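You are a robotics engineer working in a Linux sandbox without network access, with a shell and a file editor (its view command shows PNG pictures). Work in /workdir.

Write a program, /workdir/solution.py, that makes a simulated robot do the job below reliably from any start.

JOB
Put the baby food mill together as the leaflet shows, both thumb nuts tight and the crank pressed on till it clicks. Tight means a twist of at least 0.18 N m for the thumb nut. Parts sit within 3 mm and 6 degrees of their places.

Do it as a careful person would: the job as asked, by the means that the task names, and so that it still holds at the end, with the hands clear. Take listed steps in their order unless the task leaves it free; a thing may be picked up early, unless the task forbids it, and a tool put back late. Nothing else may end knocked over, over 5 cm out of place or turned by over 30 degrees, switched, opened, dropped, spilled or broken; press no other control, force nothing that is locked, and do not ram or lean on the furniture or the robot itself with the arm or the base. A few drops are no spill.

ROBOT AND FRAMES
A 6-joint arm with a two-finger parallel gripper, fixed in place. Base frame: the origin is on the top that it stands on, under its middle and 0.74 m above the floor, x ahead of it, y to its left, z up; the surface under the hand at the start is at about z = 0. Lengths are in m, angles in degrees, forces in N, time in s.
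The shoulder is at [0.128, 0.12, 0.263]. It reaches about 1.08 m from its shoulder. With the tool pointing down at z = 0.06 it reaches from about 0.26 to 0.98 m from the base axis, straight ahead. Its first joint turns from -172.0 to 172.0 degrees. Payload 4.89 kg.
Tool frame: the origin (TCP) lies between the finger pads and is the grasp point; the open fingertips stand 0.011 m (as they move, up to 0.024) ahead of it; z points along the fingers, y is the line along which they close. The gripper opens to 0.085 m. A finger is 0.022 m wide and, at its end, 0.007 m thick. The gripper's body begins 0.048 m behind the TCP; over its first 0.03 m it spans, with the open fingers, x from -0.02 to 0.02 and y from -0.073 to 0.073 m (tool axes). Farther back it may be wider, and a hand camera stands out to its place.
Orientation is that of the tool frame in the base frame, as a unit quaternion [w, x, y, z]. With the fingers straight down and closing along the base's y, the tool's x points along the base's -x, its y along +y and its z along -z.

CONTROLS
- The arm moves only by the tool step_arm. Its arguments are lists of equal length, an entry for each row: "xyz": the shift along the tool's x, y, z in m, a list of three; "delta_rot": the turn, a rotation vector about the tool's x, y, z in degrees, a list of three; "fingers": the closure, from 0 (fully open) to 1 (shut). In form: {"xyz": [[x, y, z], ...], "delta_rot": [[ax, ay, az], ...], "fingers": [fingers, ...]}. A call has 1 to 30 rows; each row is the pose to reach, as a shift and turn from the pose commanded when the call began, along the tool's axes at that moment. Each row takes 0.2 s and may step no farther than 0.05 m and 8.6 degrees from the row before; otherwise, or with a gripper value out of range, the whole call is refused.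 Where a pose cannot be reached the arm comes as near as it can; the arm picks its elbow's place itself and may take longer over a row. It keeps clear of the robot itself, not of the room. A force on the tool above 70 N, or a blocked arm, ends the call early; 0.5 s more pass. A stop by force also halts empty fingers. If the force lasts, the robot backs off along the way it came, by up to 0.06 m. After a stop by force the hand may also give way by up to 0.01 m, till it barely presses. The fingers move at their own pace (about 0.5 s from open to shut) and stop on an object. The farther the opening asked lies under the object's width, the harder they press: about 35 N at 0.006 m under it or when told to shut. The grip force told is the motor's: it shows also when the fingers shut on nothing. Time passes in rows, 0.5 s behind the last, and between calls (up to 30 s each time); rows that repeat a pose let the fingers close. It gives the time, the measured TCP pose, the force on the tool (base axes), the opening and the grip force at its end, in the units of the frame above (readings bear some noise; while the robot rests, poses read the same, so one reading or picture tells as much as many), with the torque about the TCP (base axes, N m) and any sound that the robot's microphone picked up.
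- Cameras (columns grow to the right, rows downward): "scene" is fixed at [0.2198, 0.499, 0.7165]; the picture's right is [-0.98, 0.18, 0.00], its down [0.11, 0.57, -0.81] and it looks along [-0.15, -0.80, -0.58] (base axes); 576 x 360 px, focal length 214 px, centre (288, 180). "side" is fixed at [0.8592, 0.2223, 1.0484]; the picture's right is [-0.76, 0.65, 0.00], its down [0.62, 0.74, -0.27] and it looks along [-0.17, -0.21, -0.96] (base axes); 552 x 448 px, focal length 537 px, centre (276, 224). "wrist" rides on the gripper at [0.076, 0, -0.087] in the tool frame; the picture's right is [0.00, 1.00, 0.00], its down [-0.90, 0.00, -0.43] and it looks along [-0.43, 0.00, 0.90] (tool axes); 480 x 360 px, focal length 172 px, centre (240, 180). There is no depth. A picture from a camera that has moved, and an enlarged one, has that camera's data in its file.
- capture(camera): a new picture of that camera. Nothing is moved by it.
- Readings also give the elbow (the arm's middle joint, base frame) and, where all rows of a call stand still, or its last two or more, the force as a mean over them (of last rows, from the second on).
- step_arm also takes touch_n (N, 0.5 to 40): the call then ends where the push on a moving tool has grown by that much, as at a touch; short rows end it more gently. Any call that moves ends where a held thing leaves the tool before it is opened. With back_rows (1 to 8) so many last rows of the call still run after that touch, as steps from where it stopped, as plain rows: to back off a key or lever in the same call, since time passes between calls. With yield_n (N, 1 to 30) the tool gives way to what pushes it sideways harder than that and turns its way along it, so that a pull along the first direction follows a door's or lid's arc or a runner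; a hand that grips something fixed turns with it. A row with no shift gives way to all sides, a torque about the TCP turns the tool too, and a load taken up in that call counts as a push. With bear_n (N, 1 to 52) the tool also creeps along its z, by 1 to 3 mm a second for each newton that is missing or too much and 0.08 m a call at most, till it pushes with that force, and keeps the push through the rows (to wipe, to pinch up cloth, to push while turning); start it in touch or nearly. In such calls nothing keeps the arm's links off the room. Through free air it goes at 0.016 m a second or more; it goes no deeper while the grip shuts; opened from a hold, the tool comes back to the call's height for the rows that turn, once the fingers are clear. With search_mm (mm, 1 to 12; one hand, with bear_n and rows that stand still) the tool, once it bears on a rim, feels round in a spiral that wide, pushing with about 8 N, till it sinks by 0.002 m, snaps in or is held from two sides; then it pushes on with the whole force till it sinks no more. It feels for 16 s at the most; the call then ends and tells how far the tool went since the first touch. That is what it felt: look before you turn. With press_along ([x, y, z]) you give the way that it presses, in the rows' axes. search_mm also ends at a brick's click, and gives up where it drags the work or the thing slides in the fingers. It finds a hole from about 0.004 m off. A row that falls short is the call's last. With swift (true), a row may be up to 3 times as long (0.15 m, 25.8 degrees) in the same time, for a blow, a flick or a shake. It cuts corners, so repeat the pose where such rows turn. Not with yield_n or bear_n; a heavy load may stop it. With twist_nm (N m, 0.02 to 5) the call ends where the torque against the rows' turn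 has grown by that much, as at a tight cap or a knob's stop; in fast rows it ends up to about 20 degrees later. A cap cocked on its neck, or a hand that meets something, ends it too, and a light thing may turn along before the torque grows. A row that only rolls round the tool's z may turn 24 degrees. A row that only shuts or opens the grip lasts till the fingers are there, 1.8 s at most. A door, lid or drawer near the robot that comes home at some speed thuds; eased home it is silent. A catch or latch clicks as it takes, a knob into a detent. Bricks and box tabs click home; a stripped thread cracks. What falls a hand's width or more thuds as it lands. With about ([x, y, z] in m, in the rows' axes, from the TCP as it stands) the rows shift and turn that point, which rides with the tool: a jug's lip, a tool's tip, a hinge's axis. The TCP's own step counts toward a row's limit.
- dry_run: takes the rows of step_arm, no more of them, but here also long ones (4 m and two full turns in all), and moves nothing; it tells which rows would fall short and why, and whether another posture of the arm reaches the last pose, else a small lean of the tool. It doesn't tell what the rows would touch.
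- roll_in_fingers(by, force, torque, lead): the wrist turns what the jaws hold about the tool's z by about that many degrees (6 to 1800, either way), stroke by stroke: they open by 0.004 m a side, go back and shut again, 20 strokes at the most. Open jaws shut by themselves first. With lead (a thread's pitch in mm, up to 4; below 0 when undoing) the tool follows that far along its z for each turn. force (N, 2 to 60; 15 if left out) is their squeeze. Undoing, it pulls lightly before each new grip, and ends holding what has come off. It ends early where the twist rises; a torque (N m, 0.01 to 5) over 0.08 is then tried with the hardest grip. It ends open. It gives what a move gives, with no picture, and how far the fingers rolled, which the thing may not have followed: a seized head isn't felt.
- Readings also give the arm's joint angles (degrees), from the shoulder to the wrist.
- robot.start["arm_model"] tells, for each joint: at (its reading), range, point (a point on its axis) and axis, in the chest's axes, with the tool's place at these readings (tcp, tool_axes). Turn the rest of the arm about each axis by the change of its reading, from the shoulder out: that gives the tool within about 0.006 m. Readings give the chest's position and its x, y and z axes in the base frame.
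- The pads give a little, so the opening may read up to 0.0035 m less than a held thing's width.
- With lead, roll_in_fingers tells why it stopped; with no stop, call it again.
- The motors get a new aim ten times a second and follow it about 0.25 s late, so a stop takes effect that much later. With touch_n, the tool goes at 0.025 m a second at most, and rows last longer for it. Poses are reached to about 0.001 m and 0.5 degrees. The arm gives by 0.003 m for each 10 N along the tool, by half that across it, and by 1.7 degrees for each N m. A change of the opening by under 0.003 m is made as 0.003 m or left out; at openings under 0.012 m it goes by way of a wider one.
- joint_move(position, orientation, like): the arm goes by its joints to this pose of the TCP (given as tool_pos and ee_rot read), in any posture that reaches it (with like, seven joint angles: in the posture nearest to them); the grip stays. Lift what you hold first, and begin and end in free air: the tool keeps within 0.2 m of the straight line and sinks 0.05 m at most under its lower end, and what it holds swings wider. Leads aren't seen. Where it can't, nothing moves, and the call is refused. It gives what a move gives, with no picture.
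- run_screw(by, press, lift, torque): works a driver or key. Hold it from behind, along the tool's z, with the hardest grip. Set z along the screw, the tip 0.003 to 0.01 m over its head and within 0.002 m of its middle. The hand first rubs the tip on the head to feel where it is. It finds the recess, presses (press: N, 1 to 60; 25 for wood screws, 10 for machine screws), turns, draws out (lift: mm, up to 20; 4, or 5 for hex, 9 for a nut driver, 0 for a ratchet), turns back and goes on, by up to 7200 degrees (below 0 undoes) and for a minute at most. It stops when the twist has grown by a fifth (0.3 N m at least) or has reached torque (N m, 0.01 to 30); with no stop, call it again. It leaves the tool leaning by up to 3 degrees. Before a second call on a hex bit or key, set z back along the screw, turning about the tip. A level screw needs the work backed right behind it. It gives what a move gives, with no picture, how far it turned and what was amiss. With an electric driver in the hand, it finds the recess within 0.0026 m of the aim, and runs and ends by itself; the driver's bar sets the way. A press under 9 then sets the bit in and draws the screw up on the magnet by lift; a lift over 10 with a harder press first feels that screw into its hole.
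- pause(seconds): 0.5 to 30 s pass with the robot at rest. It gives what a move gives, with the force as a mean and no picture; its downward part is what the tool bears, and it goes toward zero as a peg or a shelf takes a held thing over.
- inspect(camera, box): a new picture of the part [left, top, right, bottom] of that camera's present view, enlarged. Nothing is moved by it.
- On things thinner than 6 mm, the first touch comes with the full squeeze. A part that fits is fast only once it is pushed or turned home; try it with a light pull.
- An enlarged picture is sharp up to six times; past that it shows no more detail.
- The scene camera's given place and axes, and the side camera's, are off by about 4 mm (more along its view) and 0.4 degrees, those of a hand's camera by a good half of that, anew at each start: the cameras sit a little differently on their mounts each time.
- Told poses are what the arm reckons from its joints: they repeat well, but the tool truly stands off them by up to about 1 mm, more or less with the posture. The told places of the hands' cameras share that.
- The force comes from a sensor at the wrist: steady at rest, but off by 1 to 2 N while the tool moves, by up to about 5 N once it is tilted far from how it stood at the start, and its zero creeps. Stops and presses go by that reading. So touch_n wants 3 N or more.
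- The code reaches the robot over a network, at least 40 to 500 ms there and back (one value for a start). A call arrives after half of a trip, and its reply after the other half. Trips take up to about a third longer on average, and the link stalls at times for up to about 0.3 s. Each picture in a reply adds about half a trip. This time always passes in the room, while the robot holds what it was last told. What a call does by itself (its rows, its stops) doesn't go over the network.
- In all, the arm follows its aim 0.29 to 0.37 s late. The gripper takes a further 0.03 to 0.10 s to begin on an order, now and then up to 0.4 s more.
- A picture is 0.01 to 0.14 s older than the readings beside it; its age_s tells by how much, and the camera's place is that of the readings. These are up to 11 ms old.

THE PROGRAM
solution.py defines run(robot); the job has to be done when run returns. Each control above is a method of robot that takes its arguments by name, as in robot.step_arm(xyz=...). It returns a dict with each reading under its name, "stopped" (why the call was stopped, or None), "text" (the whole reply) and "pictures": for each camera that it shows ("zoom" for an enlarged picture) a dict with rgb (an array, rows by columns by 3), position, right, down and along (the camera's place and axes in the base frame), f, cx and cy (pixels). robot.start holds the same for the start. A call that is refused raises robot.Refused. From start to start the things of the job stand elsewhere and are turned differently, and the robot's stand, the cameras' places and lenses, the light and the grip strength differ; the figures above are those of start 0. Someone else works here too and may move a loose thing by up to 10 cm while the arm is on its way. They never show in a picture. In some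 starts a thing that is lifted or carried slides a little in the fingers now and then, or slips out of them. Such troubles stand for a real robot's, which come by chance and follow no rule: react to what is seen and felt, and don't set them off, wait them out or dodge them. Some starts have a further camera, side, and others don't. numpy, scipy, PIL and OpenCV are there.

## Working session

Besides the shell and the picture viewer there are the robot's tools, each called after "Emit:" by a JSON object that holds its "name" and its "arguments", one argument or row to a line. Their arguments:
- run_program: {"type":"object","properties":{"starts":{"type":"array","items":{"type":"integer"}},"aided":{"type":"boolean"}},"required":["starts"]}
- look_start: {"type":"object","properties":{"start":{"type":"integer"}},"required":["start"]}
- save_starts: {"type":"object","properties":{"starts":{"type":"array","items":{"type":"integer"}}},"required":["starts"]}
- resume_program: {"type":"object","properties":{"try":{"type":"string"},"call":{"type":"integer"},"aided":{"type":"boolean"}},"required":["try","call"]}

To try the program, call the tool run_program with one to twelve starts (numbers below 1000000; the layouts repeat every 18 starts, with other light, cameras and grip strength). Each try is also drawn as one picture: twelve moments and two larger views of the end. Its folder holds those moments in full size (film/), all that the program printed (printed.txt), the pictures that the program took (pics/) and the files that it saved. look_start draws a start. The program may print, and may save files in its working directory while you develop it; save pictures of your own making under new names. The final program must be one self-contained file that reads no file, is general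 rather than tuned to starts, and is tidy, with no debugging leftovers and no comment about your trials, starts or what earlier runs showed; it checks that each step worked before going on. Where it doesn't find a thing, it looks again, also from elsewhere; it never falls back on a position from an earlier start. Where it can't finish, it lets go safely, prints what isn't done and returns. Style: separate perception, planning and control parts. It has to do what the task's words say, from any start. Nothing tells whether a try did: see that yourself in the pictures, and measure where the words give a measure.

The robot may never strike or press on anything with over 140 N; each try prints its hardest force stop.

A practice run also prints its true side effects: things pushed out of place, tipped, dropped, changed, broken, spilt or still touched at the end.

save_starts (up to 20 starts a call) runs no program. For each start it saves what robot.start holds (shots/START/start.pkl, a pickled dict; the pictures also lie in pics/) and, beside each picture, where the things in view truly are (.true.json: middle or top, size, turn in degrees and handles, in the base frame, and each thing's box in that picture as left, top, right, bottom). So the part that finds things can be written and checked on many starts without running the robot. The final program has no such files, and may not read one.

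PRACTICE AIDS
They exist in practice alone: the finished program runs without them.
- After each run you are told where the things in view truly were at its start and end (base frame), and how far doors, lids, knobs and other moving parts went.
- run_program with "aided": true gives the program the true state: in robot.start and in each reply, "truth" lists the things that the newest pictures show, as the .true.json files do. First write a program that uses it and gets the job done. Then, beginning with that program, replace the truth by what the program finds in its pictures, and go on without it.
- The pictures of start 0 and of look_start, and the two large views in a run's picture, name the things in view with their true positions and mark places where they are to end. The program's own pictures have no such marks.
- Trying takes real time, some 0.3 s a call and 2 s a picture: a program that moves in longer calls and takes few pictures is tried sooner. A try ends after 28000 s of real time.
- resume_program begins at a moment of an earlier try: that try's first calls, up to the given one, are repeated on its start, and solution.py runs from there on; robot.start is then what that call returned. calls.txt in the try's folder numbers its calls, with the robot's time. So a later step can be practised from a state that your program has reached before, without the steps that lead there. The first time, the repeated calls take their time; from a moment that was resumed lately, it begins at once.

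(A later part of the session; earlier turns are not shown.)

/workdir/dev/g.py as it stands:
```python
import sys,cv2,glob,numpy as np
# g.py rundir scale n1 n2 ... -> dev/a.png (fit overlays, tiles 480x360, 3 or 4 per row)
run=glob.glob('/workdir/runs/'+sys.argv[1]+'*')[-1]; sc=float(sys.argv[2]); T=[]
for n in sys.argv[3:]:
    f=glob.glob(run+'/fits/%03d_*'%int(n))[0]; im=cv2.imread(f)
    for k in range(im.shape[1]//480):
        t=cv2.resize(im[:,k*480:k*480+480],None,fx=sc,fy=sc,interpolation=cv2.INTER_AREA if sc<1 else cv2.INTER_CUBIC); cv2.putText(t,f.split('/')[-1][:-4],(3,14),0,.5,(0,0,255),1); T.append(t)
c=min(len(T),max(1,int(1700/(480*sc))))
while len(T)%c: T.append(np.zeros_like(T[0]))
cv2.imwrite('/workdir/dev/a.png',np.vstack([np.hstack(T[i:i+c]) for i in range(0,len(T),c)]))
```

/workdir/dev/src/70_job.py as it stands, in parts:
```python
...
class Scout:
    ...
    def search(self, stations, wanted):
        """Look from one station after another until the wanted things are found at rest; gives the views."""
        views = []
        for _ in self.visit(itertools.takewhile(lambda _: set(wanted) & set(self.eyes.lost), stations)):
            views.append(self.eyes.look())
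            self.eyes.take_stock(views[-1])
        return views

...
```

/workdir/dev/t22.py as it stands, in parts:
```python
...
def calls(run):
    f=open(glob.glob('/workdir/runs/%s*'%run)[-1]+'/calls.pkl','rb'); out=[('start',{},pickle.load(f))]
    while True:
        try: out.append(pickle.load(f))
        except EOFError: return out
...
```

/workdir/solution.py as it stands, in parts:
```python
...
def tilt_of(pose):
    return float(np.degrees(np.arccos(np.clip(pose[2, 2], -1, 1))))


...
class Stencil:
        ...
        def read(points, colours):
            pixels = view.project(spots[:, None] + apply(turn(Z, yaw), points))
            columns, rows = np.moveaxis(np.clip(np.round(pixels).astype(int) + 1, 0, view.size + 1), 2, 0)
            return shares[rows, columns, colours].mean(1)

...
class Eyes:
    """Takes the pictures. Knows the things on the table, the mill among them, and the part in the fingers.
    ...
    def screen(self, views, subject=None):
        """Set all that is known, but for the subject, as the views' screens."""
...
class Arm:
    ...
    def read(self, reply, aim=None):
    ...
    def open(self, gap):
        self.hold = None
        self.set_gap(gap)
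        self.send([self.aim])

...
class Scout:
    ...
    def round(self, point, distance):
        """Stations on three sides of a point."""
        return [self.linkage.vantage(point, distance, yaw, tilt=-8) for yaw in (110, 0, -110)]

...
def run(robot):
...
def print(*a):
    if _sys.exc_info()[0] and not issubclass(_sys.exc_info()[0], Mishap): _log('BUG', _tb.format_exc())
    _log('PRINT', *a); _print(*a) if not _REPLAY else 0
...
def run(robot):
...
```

View /workdir/dev/a.png

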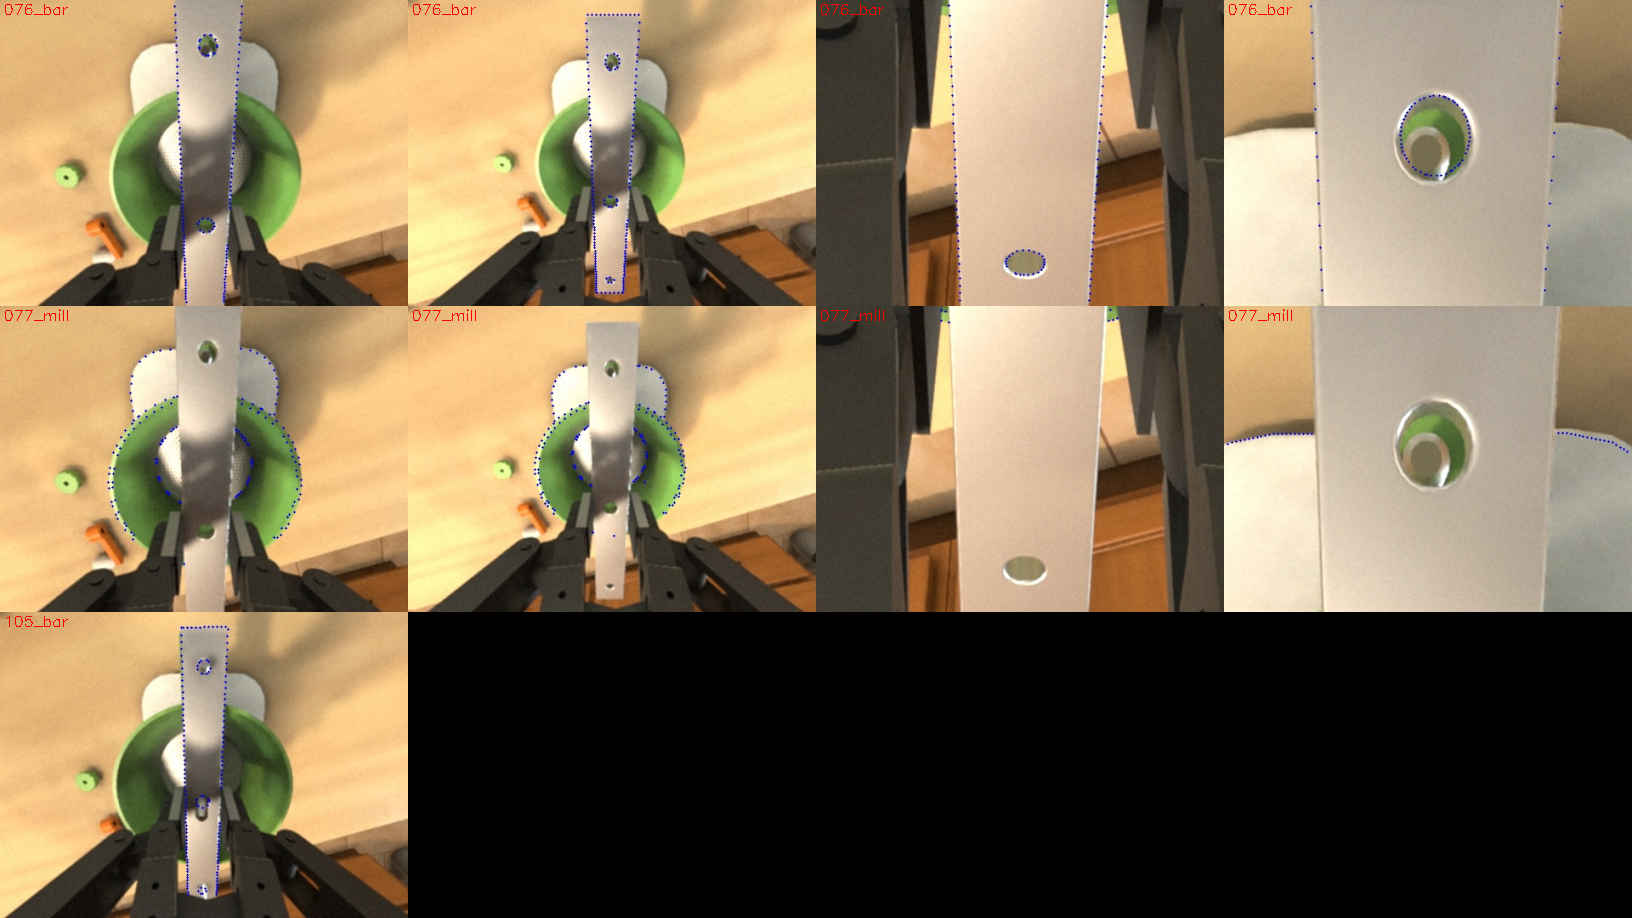

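```bash
cd /workdir/runs && for p in "hopper" "sieve disc" "paddle" "sleeve" "bridge bar" "thumb nut" "crank"; do printf "%-11s" "$p"; for d in 027_* 029_* 030_* 031_*; do printf "%s" $(grep -c "PRINT the $p caught" $d/log.txt | sed 's/^0$/./'); done; echo; done; cat 027_*/log.txt 029_*/log.txt 030_*/log.txt 031_*/log.txt | grep "PRINT.*: " | sed 's/.*PRINT //' | sort | uniq -c | sort -rn | head -30; grep -B14 -A3 "can't be made out in the fingers" 031_start301/log.txt | cut -c1-170
```

```text
hopper     ......9.38.1....1......................91....
sieve disc 1..............1......1...1..11.1.1..1.1....
paddle     ............................................
sleeve     ............................................
bridge bar ...........................................9
thumb nut  ....1.....1............1.1...............1.2
crank      ............................................
     13 crank pressed on: the crank is not where it was
     11 hopper on the studs: there is no place to set the hopper down
     11 bridge bar on the studs: there is no way to take the bridge bar
      9 bridge bar on the studs: the fingers missed the bridge bar
      7 hopper on the studs: the hopper would not be turned
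      6 hopper on the studs: the part slipped out of the fingers
      6 hopper on the studs: the hopper won't go down
      5 crank pressed on: the part slipped out of the fingers
      3 sieve disc in the hopper: the sieve disc is not where it was
      3 sieve disc in the hopper: the part slipped out of the fingers
      3 second thumb nut tight: the thumb nut is not where it was
      3 emptying the hand: there is no place to set the hopper down
      3 bridge bar on the studs: the part slipped out of the fingers
      2 sleeve on the shaft: the sleeve is not where it was
      2 sleeve on the shaft: the part slipped out of the fingers
      2 second thumb nut tight: the part slipped out of the fingers
      2 Not done: hopper on the studs, sieve disc in the hopper, paddle on the disc's peg, sleeve on the shaft, bridge bar on the studs, first thumb nut tight, second thumb nut tight, crank pressed on
      1 sieve disc in the hopper: the sieve disc can't be made out in the fingers
      1 paddle on the disc's peg: the part slipped out of the fingers
      1 paddle on the disc's peg: the paddle is not where it was
      1 hopper on the studs: the hopper is not where it was
      1 hopper on the studs: the hopper can't be made out at its seat
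      1 first thumb nut tight: the thumb nut is not where it was
      1 bridge bar on the studs: the bridge bar won't go down
      1 bridge bar on the studs: the bridge bar is not where it was
      1 Not done: bridge bar on the studs, first thumb nut tight, second thumb nut tight, crank pressed on
[85 117s]   fit#35 disc (635.3 -26.6 154.9 | yaw 109.0 tilt 0.3) d [-0.04 0.18 -0.14 -0.08 0.12 -2.14] sup 0.84 n 544
[85 117s] fit_held True (1.2 -0.0 30.2 | yaw 58.4 tilt 170.0) (0.3s cpu)
[85 117s]   fit#36 mill (635.0 -27.9 -1.0 | yaw -58.1 tilt 0.0) d [0.50 -0.44 -0.64 0.04 0.01 -0.13] sup 0.93 n 267
[88 121s]   fit#37 disc (635.2 -27.6 79.1 | yaw 105.0 tilt 2.6) d [-0.39 0.09 -0.34 0.46 2.65 1.83] sup 0.59 n 472
[88 121s] fit_held True (1.4 -0.0 29.7 | yaw 60.5 tilt 167.3) (0.3s cpu)
[88 121s]   fit#38 mill (635.1 -27.6 -0.7 | yaw -58.1 tilt 0.1) d [-0.13 0.26 0.28 0.03 0.08 -0.04] sup 0.85 n 270
[96 132s] settle err [-0.15  0.26] (0.0s cpu)
[97 136s] feel left 3.6 F [-1.3  0.6  7.2]  (0.0s cpu)
[98 136s]   fit#39 disc (633.9 -27.1 61.7 | yaw 106.3 tilt 0.9) d [1.54 0.35 -0.44 0.32 -0.80 0.17] sup 0.45 n 336
[98 136s] fit_held False (1.4 -0.0 29.7 | yaw 60.5 tilt 167.3) (0.2s cpu)
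[98 136s] lower sieve disc False (0.4 0.1 62.6 | yaw 164.8 tilt 0.3) (0.3s cpu)
[98 136s] PRINT the sieve disc caught on its way down
[101 138s]   fit#40 disc (634.6 -27.9 79.9 | yaw 106.0 tilt 2.2) d [-0.42 -0.00 -0.23 -0.02 2.12 0.59] sup 0.50 n 470
[101 138s] fit_held False (1.4 -0.0 29.7 | yaw 60.5 tilt 167.3) (0.3s cpu)
[101 138s] PRINT sieve disc in the hopper: the sieve disc can't be made out in the fingers
[101 138s] path top 0.49 n 28 slack 0.001 (0.1s cpu)
[103 143s] path top 0.49 n 29 slack 0.035 (0.1s cpu)
[105 148s]   fit#41 disc (954.0 -183.0 33.7 | yaw 89.6 tilt 0.4) d [0.10 -0.11 0.46 -0.24 -0.21 0.41] sup 0.72 n 337
```

```bash
cd /workdir/runs && for d in 027_* 029_* 030_* 031_*; do grep -B5 "PRINT the sieve disc caught" $d/log.txt | grep "feel\|fit#\|lower" | sed 's/ (.*\..s cpu)//; s/^\[[^]]*\] *//' | awk -v d=$d '{printf "%s | ", $0} END{if(NR) print ""}' | sed 's/fit#[0-9]* disc ([^)]*)//' | cut -c1-200; done; cat 027_*/log.txt 029_*/log.txt 030_*/log.txt 031_*/log.txt | grep -B2 "lower sieve disc True" | grep "fit#" | sed 's/.*sup //; s/ n.*//' | sort | tr '\n' ' '; cd ../dev; python g.py 031_start301 1 37 39
```

```text
feel left 3.4 F [-2.3  0.1  8.1]  |  d [-0.91 -0.23 -0.23 -0.53 3.67 0.35] sup 0.63 n 332 | lower sieve disc False | 
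feel left 3.2 F [-0.9  1.7  8. ]  |  d [-1.25 0.29 0.91 1.15 6.64 -0.41] sup 0.65 n 323 | lower sieve disc False | 
feel left 3.2 F [-3.1 -0.6  7.9]  |  d [-0.99 -0.12 -0.31 -0.39 4.06 0.34] sup 0.65 n 325 | lower sieve disc False | 
feel left 3.3 F [-1.6  0.2  7.8]  |  d [-1.42 0.23 -0.49 0.47 4.57 -0.44] sup 0.68 n 321 | lower sieve disc False | 
feel left 2.6 F [-1.3  0.4  5.6]  |  d [-1.09 -0.32 -0.34 -0.65 4.55 -0.46] sup 0.68 n 320 | lower sieve disc False | 
feel left 2.7 F [-1.6  1.3  6. ]  |  d [-1.04 -0.11 -0.52 -0.08 4.58 0.76] sup 0.65 n 329 | lower sieve disc False | 
feel left 3.1 F [-2.2  0.6  7.9]  |  d [-0.98 0.09 0.54 0.44 5.63 -0.53] sup 0.65 n 321 | lower sieve disc False | 
feel left 3.2 F [-2.4  0.2  7.6]  |  d [-0.96 -0.02 -0.38 -0.10 4.04 -0.02] sup 0.67 n 326 | lower sieve disc False | 
feel left 3.2 F [-2.9  0.1  7.7]  |  d [-0.88 0.03 0.83 0.42 6.39 0.08] sup 0.66 n 309 | lower sieve disc False | 
feel left 3.6 F [-1.3  0.6  7.2]  |  d [1.54 0.35 -0.44 0.32 -0.80 0.17] sup 0.45 n 336 | lower sieve disc False | 
0.52 0.53 0.53 0.53 0.57 0.57 0.57 0.58 0.58 0.59 0.60 0.61 0.62 0.65 0.65 0.65 0.66 0.67 0.67 0.67 0.68 0.68 0.68 0.68 0.69 0.69 0.70 0.70 0.71 0.71 0.71 0.72 0.72 0.73 0.75 0.75 0.77 0.78 0.88 0.91 0.93 
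```

View /workdir/dev/a.png

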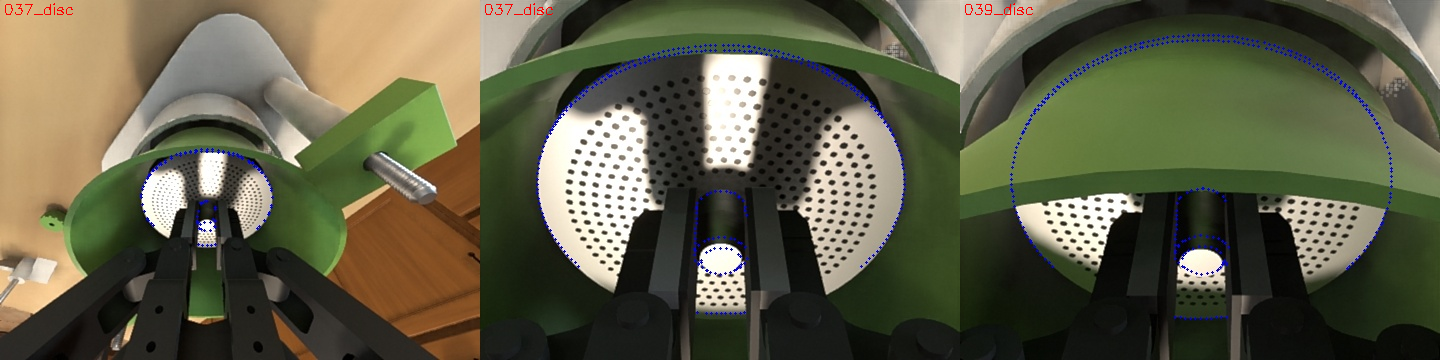

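```bash
cd /workdir/dev && cat src/30_fit.py
```

```text
# =====================================================================================
# Perception: pictures, and fitting a mesh's edges to them
# =====================================================================================

NEAR = 0.005


class View:
    """A picture with the pose of its camera, and the things that may hide others in it (its screens)."""

    def __init__(self, picture, correction):
        rgb = np.asarray(picture["rgb"], np.float32)
        self.f = float(picture["f"])
        self.centre = np.array([picture["cx"], picture["cy"]], float) - 0.5
        self.size = np.array(rgb.shape[1::-1])
        axes = np.array([picture["right"], picture["down"], picture["along"]], float).T
        told = shift(*picture["position"])
        told[:3, :3] = Rotation.from_matrix(axes).as_matrix()
        self.tool = told @ inverse(MOUNT)
        self.pose = told @ correction
        self.screens = []
        red, green, blue = np.moveaxis(np.log(rgb + 12), 2, 0)
        self.brightness = cv2.GaussianBlur(rgb.mean(2), (0, 0), 0.8)
        self.chroma = cv2.GaussianBlur(np.dstack([red - green, green - blue]), (0, 0), 0.8)
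        shade = cv2.GaussianBlur(np.sqrt(rgb + 4).mean(2) / 6, (0, 0), 0.8)
        self.channels = np.dstack([shade, self.chroma * np.float32([1.6, 1.2])])
        self.colours = self.hand = None
        self.covers = {}

    def pixels(self, camera_points):
        return self.centre + self.f * camera_points[..., :2] / np.maximum(camera_points[..., 2:], 1e-3)

    def project(self, points):
        return self.pixels(apply(inverse(self.pose), points))

    def holds(self, pixels, margin=0.0):
        return ((pixels >= margin) & (pixels <= self.size - 1 - margin)).all(-1)

    def shows(self, points):
        """Whether most of the points lie in the picture."""
        return self.holds(self.project(points)).mean() > 0.7

    def sample(self, image, pixels):
        return cv2.remap(image, pixels.astype(np.float32), None, cv2.INTER_LINEAR, borderMode=cv2.BORDER_REPLICATE)

    def paint(self, mesh, pose):
        """An image with the mesh's colours where it shows, and -1 elsewhere."""
        canvas = np.full(self.size[::-1], -1, np.int8)
        corners, colours = mesh.front_triangles(inverse(self.pose) @ pose)
        for i in np.argsort(-norm(corners.mean(1))):
            polygon = corners[i] if corners[i, :, 2].min() > NEAR else ahead_of_camera(corners[i])
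            if len(polygon):
                eighths = np.round(self.pixels(polygon) * 8).astype(np.int32)
                cv2.fillConvexPoly(canvas, eighths, int(colours[i]), shift=3)
        return canvas

    def uncovered(self):
        """The pixels that none of the screens covers."""
        free = np.ones(self.size[::-1], bool)
        for mesh, pose in self.screens:
            key = id(mesh), pose.tobytes()
            if key not in self.covers:
                self.covers[key] = cv2.dilate(np.uint8(self.paint(mesh, pose) >= 0), np.ones((5, 5))) > 0
            free &= ~self.covers[key]
        return free


def ahead_of_camera(polygon):
    """The part of a camera-frame polygon that lies ahead of the camera."""
    result = []
    for a, b in zip(polygon, np.roll(polygon, -1, 0)):
        if a[2] > NEAR:
            result.append(a)
        if (a[2] > NEAR) != (b[2] > NEAR):
            result.append(a + (b - a) * (NEAR - a[2]) / (b[2] - a[2]))
    return np.array(result)


def hidden(points, triangles, slack=0.0006):
    """Which camera-frame points lie behind any of the camera-frame triangles."""
    if not len(points):
        return np.zeros(0, bool)
    triangles = triangles[(triangles[:, :, 2] > NEAR).all(1)]
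    flat, spots = triangles[:, :, :2] / triangles[:, :, 2:], points[:, :2] / points[:, 2:]
    near = (flat.max(1) > spots.min(0)).all(1) & (flat.min(1) < spots.max(0)).all(1)
    a, b, c = np.moveaxis(triangles[near], 1, 0)
    volume = (a * np.cross(b, c)).sum(1)
    solid = np.abs(volume) > 1e-15
    shares = [(points @ (np.cross(p, q)[solid] / volume[solid, None]).T) for p, q in ((b, c), (c, a), (a, b))]
    total = sum(shares)
    inside = np.minimum(np.minimum(shares[0], shares[1]), shares[2]) > 1e-4
    return (inside & (total > 1 + slack / points[:, 2:])).any(1)


class Outline:
    """Points along the edges of a mesh that show in a view, with the edges' directions in the picture."""

    def __init__(self, mesh, to_camera, view, count=400, spacing=4.0):
        edges = mesh.drawn_edges(to_camera)
        ends = apply(to_camera, mesh.vertices)[edges]
        ahead = (ends[:, :, 2] > 0.02).all(1)
        edges, pixels = edges[ahead], view.pixels(ends[ahead])
        near = (pixels.max(1) > 0).all(1) & (pixels.min(1) < view.size).all(1)
        edges, pixels = edges[near], pixels[near]
        spans = pixels[:, 1] - pixels[:, 0]
        lengths = np.minimum(norm(spans), view.size[0])
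        marks = np.arange(spacing / 2, lengths.sum(), max(spacing, lengths.sum() / count))
        which = np.searchsorted(np.cumsum(lengths), marks)
        share = (np.cumsum(lengths)[which] - marks) / lengths[which]
        points = mesh.vertices[edges[which, 0]] * (1 - share[:, None]) + mesh.vertices[edges[which, 1]] * share[:, None]
        seen = apply(to_camera, points)
        keep = view.holds(view.pixels(seen), 3)
        blockers = [mesh.front_triangles(to_camera)[0]]
        blockers += [other.front_triangles(inverse(view.pose) @ pose)[0] for other, pose in view.screens]
        keep[keep] = ~hidden(seen[keep], np.concatenate(blockers))
        self.points = points[keep]
        self.pixels = view.pixels(seen[keep])
        self.along = unit(spans[which][keep])
        self.across = self.along[:, ::-1] * [-1, 1]

    def steps(self, view, reach, most=5):
        """For each point, the offsets across its edge and the strengths of the clearest steps in the picture."""
        offsets = np.arange(-np.ceil(reach) - 2, np.ceil(reach) + 3)
        line = self.pixels[:, None] + offsets[:, None] * self.across[:, None]
        rows = np.array([view.sample(view.channels, line + k * self.along[:, None]) for k in (-2, -1, 0, 1, 2)])
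        profile = rows.mean(0)
        slope = norm(profile[:, 2:] - profile[:, :-2]) / 2
        sideways = norm(rows[3] + rows[4] - rows[0] - rows[1])[:, 1:-1] / 6
        left, middle, right = slope[:, :-2], slope[:, 1:-1], slope[:, 2:]
        peak = (middle > left) & (middle >= right) & view.holds(line[:, 2:-2], 1)
        strength = np.where(peak, np.maximum(middle - sideways[:, 1:-1] - 0.003, 0), 0)
        place = offsets[2:-2] + 0.5 * (right - left) / np.maximum(2 * middle - left - right, 1e-9) * peak
        best = np.argsort(-strength, 1)[:, :most]
        strength = np.take_along_axis(strength, best, 1)
        return np.take_along_axis(place, best, 1), strength / (strength + 0.03)


@dataclass
class Fit:
    values: np.ndarray
    support: float
    points: int


def align(tracks, priors, reaches, start=0.0):
    """Find the values that lay meshes' edges on the steps in their pictures.

    A track is (mesh, view, function from the values to the mesh's pose in the camera's frame). The values may
    stray from zero by about their priors. Each round looks across the edges as far as one of the reaches (m).
    """
    priors = np.maximum(priors, 1e-9)
    state, support, count = start / priors, 0.0, 0
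    for reach in reaches:
        rows, places, strengths, widths = [], [], [], []
        for mesh, view, to_camera in tracks:
            pose = to_camera(state * priors)
            outline = Outline(mesh, pose, view)
            if len(outline.points) < 4:
                continue
            width = float(np.clip(reach * view.f / np.median(apply(pose, outline.points)[:, 2]), 3, 60))
            moved = [view.pixels(apply(to_camera((state + 1e-3 * way) * priors), outline.points))
                     for way in np.eye(len(priors))]
            rows.append(((np.array(moved) - outline.pixels) * outline.across).sum(2).T / 1e-3)
            place, strength = outline.steps(view, width)
            places.append(place)
            strengths.append(strength)
            widths.append(np.full(len(place), width))
        if not rows:
            return Fit(state * priors, 0.0, 0)
        rows, places, strengths, widths = map(np.concatenate, (rows, places, strengths, widths))
        change = np.zeros(len(priors))
        for share in np.geomspace(0.6, 0.12, 14):
            blur = np.maximum(share * widths, 0.7)[:, None]
            pull = strengths * np.exp(-0.5 * ((places - (rows @ change)[:, None]) / blur) ** 2)
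            total = pull.sum(1) + 1e-9
            weight = total / (total + 0.15) / (2 + blur[:, 0]) ** 2
            normal = rows.T @ (rows * weight[:, None]) + np.eye(len(priors))
            change = np.linalg.solve(normal, rows.T @ (weight * (pull * places).sum(1) / total) - state)
        state += change
        close = np.abs(places - (rows @ change)[:, None]) < 1.5
        support, count = float(((strengths * close).max(1) > 0.15).mean()), len(rows)
    return Fit(state * priors, support, count)


def refine(mesh, pose, views, frame, priors, reaches, guesses=()):
    """The pose that fits the views best, moved along and about the axes of a frame; also the fit.

    The search begins at the pose itself and at each of the other guesses.
    """
    def moved(values):
        return frame @ nudge(values) @ inverse(frame) @ pose

    tracks = [(mesh, view, lambda values, eye=inverse(view.pose): eye @ moved(values)) for view in views]
    best = align(tracks, priors, reaches)
    for guess in guesses:
        change = inverse(frame) @ guess @ inverse(pose) @ frame
        fit = align(tracks, priors, reaches, np.r_[change[:3, 3], rotation_vector(change)])
        if fit.support > best.support + 0.015:
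            best = fit
    return moved(best.values), best
```

```bash
cd /workdir/dev && sed -n 95,158p src/35_find.py; sed -n 120,169p src/37_rummage.py; cat t24.py
```

```text
            columns, rows = np.moveaxis(np.clip(np.round(pixels).astype(int) + 1, 0, view.size + 1), 2, 0)
            return shares[rows, columns, colours].mean(1)

        return read(self.points, self.colours) - read(self.around, 3)


def coloured_spots(view, stencil, spots):
    """Those spots at which the view shows the stencil's colours, with plain table near enough."""
    pixels = view.project(spots + [0, 0, np.median(stencil.points[:, 2])])
    inside = view.holds(pixels)
    spots, (columns, rows) = spots[inside], pixels[inside].astype(int).T
    scale = view.f / norm(spots - view.pose[:3, 3])
    coloured = (view.colours[:, :, np.unique(stencil.colours)].max(2) > 0.4) & view.uncovered()
    to_colour, to_table = (cv2.distanceTransform(np.uint8(~mask), cv2.DIST_L2, 3)[rows, columns]
                           for mask in (coloured, view.colours[:, :, 3] < 0.4))
    return spots[(to_colour < norm(stencil.points[:, :2]).min() * scale + 3)
                 & (to_table < 1.5 * norm(stencil.around[:, :2]).min() * scale + 3)]


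def proposals(view, kind, centre, radius, count=4):
    """The likeliest poses, best first, of a thing standing or lying within a radius of a point on the table."""
    line = np.arange(-radius, radius, np.clip(kind.size / 25, 0.004, 0.015))
    grid = centre + np.array(np.meshgrid(line, line, [0.0])).reshape(3, -1).T
    grid = grid[norm(grid - centre) < radius]
    shares = np.pad(view.colours * view.uncovered()[:, :, None], ((1, 1), (1, 1), (0, 0)))
    found = []
    for index, rest in enumerate(rest for rest in kind.rests if tilt_of(rest) < 135):
        stencil = Stencil(kind, rest)
        spots = coloured_spots(view, stencil, grid)
        period = 360 if index else kind.period
        yaws = np.arange(0, period or 1, 6 if kind.size > 0.1 else 15)
        scores = np.array([stencil.scores(view, shares, spots, yaw) for yaw in yaws])
        for _ in range(count):
            if not scores.size or scores.max() < 0.15:
                break
            turned, spot = np.unravel_index(scores.argmax(), scores.shape)
            found.append(shift(*spots[spot]) @ turn(Z, yaws[turned]) @ rest)
            alike = np.abs(wrap(yaws - yaws[turned], period or 360)) < 35
            scores[np.ix_(alike, norm(spots - spots[spot]) < max(0.012, kind.size / 5))] = -1
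    scored = [(*likeness(view, kind, pose), pose) for pose in found]
    scored = [(score - tilt_of(pose) / 600, pose) for score, shown, pose in scored if score > 0.25 and shown > 0.35]
    return [pose for _, pose in sorted(scored, key=lambda pair: -pair[0])[:count]]


def fit_resting(views, kind, pose, doubt, freely=False):
    """Refine the pose of a resting thing that is known to about the doubt (m); freely, its height and tilt as well."""
    angle = np.clip(np.degrees(2 * doubt / kind.size), 1, 12)
    level = np.abs(pose[2, :3]).max() > 0.9999
    height, tilt = (doubt, angle) if freely else (0.0006, 0) if level else (0.0006, 0.6)
    reaches = np.geomspace(1.5 * doubt, 0.001, 5 if doubt > 0.003 else 3)
    return refine(kind.mesh, pose, views, shift(*apply(pose, kind.middle)),
                  [doubt, doubt, height, tilt, tilt, angle], reaches)


def fit_turning(view, kind, pose, doubt):
    """Refine the pose of a resting thing. A finned one fits fairly well at any yaw, so that is sought by colour."""
    pose, fit = fit_resting([view], kind, pose, doubt)
    if not (kind.finned and 0.45 < fit.support < 0.88):
        return pose, fit
    turned = [pose @ turn(Z, yaw) for yaw in range(-88, 90, 4)]
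    likeliest = max(turned, key=lambda guess: likeness(view, kind, guess)[0])
    other, other_fit = fit_resting([view], kind, likeliest, 0.004)
    better = other_fit.support * other_fit.points > fit.support * fit.points
    return (other, other_fit) if better else (pose, fit)
        for i in best[np.argsort(-scores[best])]:
            pose = shift(*middles[i]) @ turn(turns[i].as_rotvec(degrees=True)) @ shift(*-self.kind.middle)
            taken = any(self.kind.alike(pose, other) or norm(apply(other, self.kind.middle) - middles[i]) < apart
                        for other in poses)
            if len(poses) < count and scores[i] > 0 and not taken:
                poses.append(pose)
        return poses


@dataclass
class Trial:
    """A fitted pose with the share of its edges that are found, and the share of it that shows by colour."""

    pose: np.ndarray
    support: float
    score: float

    @property
    def merit(self):
        return self.support + self.score / 2 - tilt_of(self.pose) / 2000


def pin_down(kind, views, things, hunch):
    """The pose of a part that close views show near a hunch, or None.

    Guesses by colour are fitted to the edges. While no fit is clear, promising ones of unlike lean are shaken and
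    fitted again.
    """
    def attempt(guess):
        pose, fit = fit_resting(views, kind, guess, 0.004, freely=True)
        if fit.points > 50 * len(views) and apply(pose, kind.cloud)[:, 2].min() > -0.003:
            trials.append(Trial(kind.plainest(pose), fit.support, rummage.score(pose)))

    rummage, trials = Rummage(kind, views, things, apply(hunch, kind.middle)), []
    chance, middle = np.random.default_rng(0), shift(*kind.middle)
    guesses = [hunch] + rummage.guesses(kind.size / 2 + 0.03, 30)
    variants = [(kind.on_its_head(guess), placed(np.eye(4), apply(guess, kind.middle) - kind.middle))
                for guess in guesses[:4]]
    for guess in itertools.chain(guesses, *variants):
        attempt(guess)
    for hop in range(120 if trials else 0):
        if hop >= 20 and max(trials, key=lambda trial: trial.merit).support > 0.8:
            break
        ranked = sorted(trials, key=lambda trial: -trial.support * trial.score)
        leanings = np.round([1.5 * trial.pose[:3, 2] for trial in ranked])
        promising = [ranked[i] for i in np.sort(np.unique(leanings, axis=0, return_index=True)[1])[:4]]
        shake = nudge(chance.normal(0, [0.002, 0.002, 0.006, 7, 7, chance.choice([10, 50])]))
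        attempt(promising[hop % len(promising)].pose @ middle @ shake @ inverse(middle))
    sound = [trial for trial in trials if trial.support > 0.5 and trial.merit > 0.79]
    return max(sound, key=lambda trial: trial.merit).pose if sound else None
# stress: python t24.py RUN step n [near]
from t22 import *
from rum import things_of,_p
def scene(run,k):
    st=pickle.load(open(glob.glob('/workdir/runs/%s*'%run)[-1]+'/state_%d.pkl'%k,'rb')); L=Linkage(st[1]); places=[c*[1,1,0] for c in st[7]]
    U=low_space()
    for v in wides(run,st[0]+30): U=not_seen_through(v,U)
    things=things_of(st[4],st[6]); return L,things,places,U
def chain(L,things,places,U,t,step,mill):
    seats=[mill.pose@shift(*np.array(step.seat)*MM)@turn(Z,y) for y in step.yaws]; out=[]; pose=t.pose
    for i in range(6):
        m=Planner(L,things,places+[t.middle*[1,1,0]],U).transfer(Thing(t.kind,pose),seats,step.clear)
        if not m: return out+['NO']
        out.append('t%.0f/%.0f'%(tilt_of(m.goal),180-tilt_of(m.start@m.grasp.tool))); pose=m.goal
        if m.final: return out
    return out+['LOOP']
if __name__=='__main__':
  g=np.random.default_rng(1)
  for run in sys.argv[3:]:
    for k in map(int,sys.argv[1]):
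        L,things,places,U=scene(run,k); step=STEPS[k]; kind=step.kind; mill=[x for x in things if x.kind.name in('mill','pot')][0]
        part=min([x for x in things if x.kind is kind],key=lambda x:norm(x.middle-mill.middle)); things.remove(part)
        rests=list(kind.rests[1:]) or [kind.grounded(turn(X,99.4))]
        if kind is PADDLE: rests=[kind.grounded(turn(X,99.4))]
        for i in range(int(sys.argv[2])):
            while True:
                c=part.middle+(mill.middle-part.middle)*g.uniform(0,1.1)+g.normal(0,.06,3); t=Thing(kind,shift(*c[:2])@turn(Z,g.uniform(0,360))@rests[i%len(rests)])
                d=min(cKDTree(x.cloud).query(t.cloud)[0].min() for x in things)
                loc=apply(inverse(mill.pose),t.middle)
                if d>.003 and not(abs(loc[0])<.1 and abs(loc[1])<.075): break
            t0=time.time(); r=chain(L,things,places,U,t,step,mill); print(run,kind.name,_p(t.pose),'gap %.0f mill %.0f'%(d*1e3,cKDTree(mill.cloud).query(t.cloud)[0].min()*1e3),r,'%.0fs'%(time.time()-t0),flush=True)
```

```bash
cd /workdir/dev
cat > replay.py <<'E'
# offline replay of a recorded run through its own solution.py (without footer)
import glob,pickle,sys,time,numpy as np
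def load(run):
    d=glob.glob('/workdir/runs/%s*'%run)[-1]
    src=open(d+'/solution.py').read().split('# ---------------- development aids')[0]
    import types; m=types.ModuleType('sol'); sys.modules['sol']=m; exec(compile(src,'sol','exec'),m.__dict__)
    f=open(d+'/calls.pkl','rb')
    class R:
        start=pickle.load(f); n=0
        class Refused(Exception): pass
        def __getattr__(s,name):
            def call(**k):
                try: n,kk,r=pickle.load(f)
                except EOFError: raise SystemExit
                R.n+=1
                if n!=name: print('DIFFERS at',R.n,n,name); raise SystemExit
                return r
            return call
    return m,R()
E
cat > t32.py <<'E'
from replay import *
m,R=load(sys.argv[1]); last=int(sys.argv[2]); m.print=lambda *a:None
old=m.Eyes.fit_held
def fh(self,views):
    if R.n>last: raise SystemExit
    keep=self.held.pose; rf=m.refine; out=[]
    def spy(mesh,pose,vs,*a,**k):
        if mode: self.screen(vs,self.held)
        p,f=rf(mesh,pose,vs,*a,**k); out.append((p,f)); return p,f
    m.refine=spy
    mode=1; old(self,views); self.held.pose=keep
    mode=0; r=old(self,views); m.refine=rf
    (a,fa),(b,fb)=out
    if abs(fa.points-fb.points)>8: print(sys.argv[1],R.n,self.held.kind.name,'z %.0f'%(b[2,3]*1e3),'old sup %.2f n%d t%.1f | new sup %.2f n%d t%.1f | d'%(fb.support,fb.points,m.tilt_of(b),fa.support,fa.points,m.tilt_of(a)),np.round((a-b)[:3,3]*1e3,1),flush=True)
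    return r
m.Eyes.fit_held=fh
m.run(R)
E
cd /workdir/runs; for d in 030_* 031_*; do echo -n "$d:$(grep -c 'sieve disc caught' $d/log.txt) "; done; echo; cd ../dev; (timeout 500 python t32.py 031_start301 230 > o/a.txt 2>&1 &  timeout 500 python t32.py 031_start217 200 > o/b.txt 2>&1; wait); cat o/a.txt o/b.txt | cut -c1-150
```

```text
030_start102:0 030_start106:0 030_start110:1 030_start112:0 030_start120:0 030_start124:0 030_start133:1 030_start147:0 030_start155:0 030_start169:1 030_start183:1 030_start200:0 031_start102:1 031_start217:0 031_start234:1 031_start239:0 031_start258:0 031_start261:1 031_start280:0 031_start301:1 031_start320:0 031_start339:0 031_start341:0 031_start368:0 
031_start301 88 sieve disc z 79 old sup 0.59 n472 t2.6 | new sup 0.80 n368 t0.4 | d [ 0.1 -0.  -0.3]
031_start301 98 sieve disc z 62 old sup 0.45 n336 t0.9 | new sup 0.79 n109 t0.3 | d [ 1.  -0.3 -0.3]
031_start301 101 sieve disc z 80 old sup 0.50 n470 t2.2 | new sup 0.81 n285 t0.1 | d [-0.1  0.  -0.5]
031_start301 151 sieve disc z 62 old sup 0.71 n324 t1.1 | new sup 0.84 n210 t0.2 | d [-0.3  0.1 -0.3]
031_start301 210 sleeve z 94 old sup 0.69 n245 t0.3 | new sup 0.80 n203 t0.2 | d [ 0.  0. -0.]
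031_start217 103 sieve disc z 62 old sup 0.65 n314 t1.1 | new sup 0.86 n201 t0.1 | d [-0.2 -0.1 -0.4]
031_start217 158 sleeve z 94 old sup 0.69 n254 t0.3 | new sup 0.81 n216 t0.3 | d [ 0.  -0.  -0.1]
031_start217 193 bridge bar z 124 old sup 0.97 n219 t0.5 | new sup 0.99 n209 t0.5 | d [-0.  0. -0.]
```

```bash
cd /workdir/dev && cat > t33.py <<'E'
import glob,re,numpy as np
rows=[]
for d in sorted(glob.glob('/workdir/runs/02[3-9]_*')+glob.glob('/workdir/runs/03*')):
    if d.split('/')[-1] in('027_start42','027_start44'): continue
    try: L=open(d+'/log.txt').read().split('STEP 0')[1].split('STEP 1')[0]
    except Exception: continue
    for part in L.split('] grip ')[1:]:
        m=re.search(r'fit_held True \(([-\d.]+) ([-\d.]+) ([-\d.]+) \| yaw ([-\d.]+)',part)
        if not m or 'lower hopper' not in part: continue
        x,y,z,a=map(float,m.groups()); e=[(x+s*82*np.cos(np.radians(a)),y+s*82*np.sin(np.radians(a))) for s in(1,-1)]; e.sort()
        f=re.search(r'feel left ([-\d.]+) F \[([^]]*)\]',part); F=np.array(f.group(2).split(),float)
        dd=re.search(r'feel left.*\n.*hopper \(.*d \[([^]]*)\]',part); D=np.array(dd.group(1).split(),float)
        rows.append((abs(e[0][1]),part.count('caught'),np.hypot(*F[:2]),np.abs(D[3:]).max(),d.split('/')[-1]))
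rows.sort()
for lo,hi in((0,10),(10,28),(28,48),(48,70),(70,92),(92,130)):
    r=[x for x in rows if lo<=x[0]<hi]
    if r: print('rear ear |y| %d-%d: n %d catches %s  F %.2f turn %.2f'%(lo,hi,len(r),[x[1] for x in r if x[1]],np.mean([x[2] for x in r]),np.mean([x[3] for x in r])))
E
python t33.py
```

```text
rear ear |y| 0-10: n 5 catches []  F 0.83 turn 0.18
rear ear |y| 10-28: n 14 catches []  F 1.02 turn 0.18
rear ear |y| 28-48: n 13 catches [1, 1, 1, 9, 1]  F 1.74 turn 0.66
rear ear |y| 48-70: n 9 catches []  F 1.04 turn 0.28
rear ear |y| 70-92: n 11 catches []  F 0.49 turn 0.31
rear ear |y| 92-130: n 4 catches []  F 0.63 turn 0.31
```

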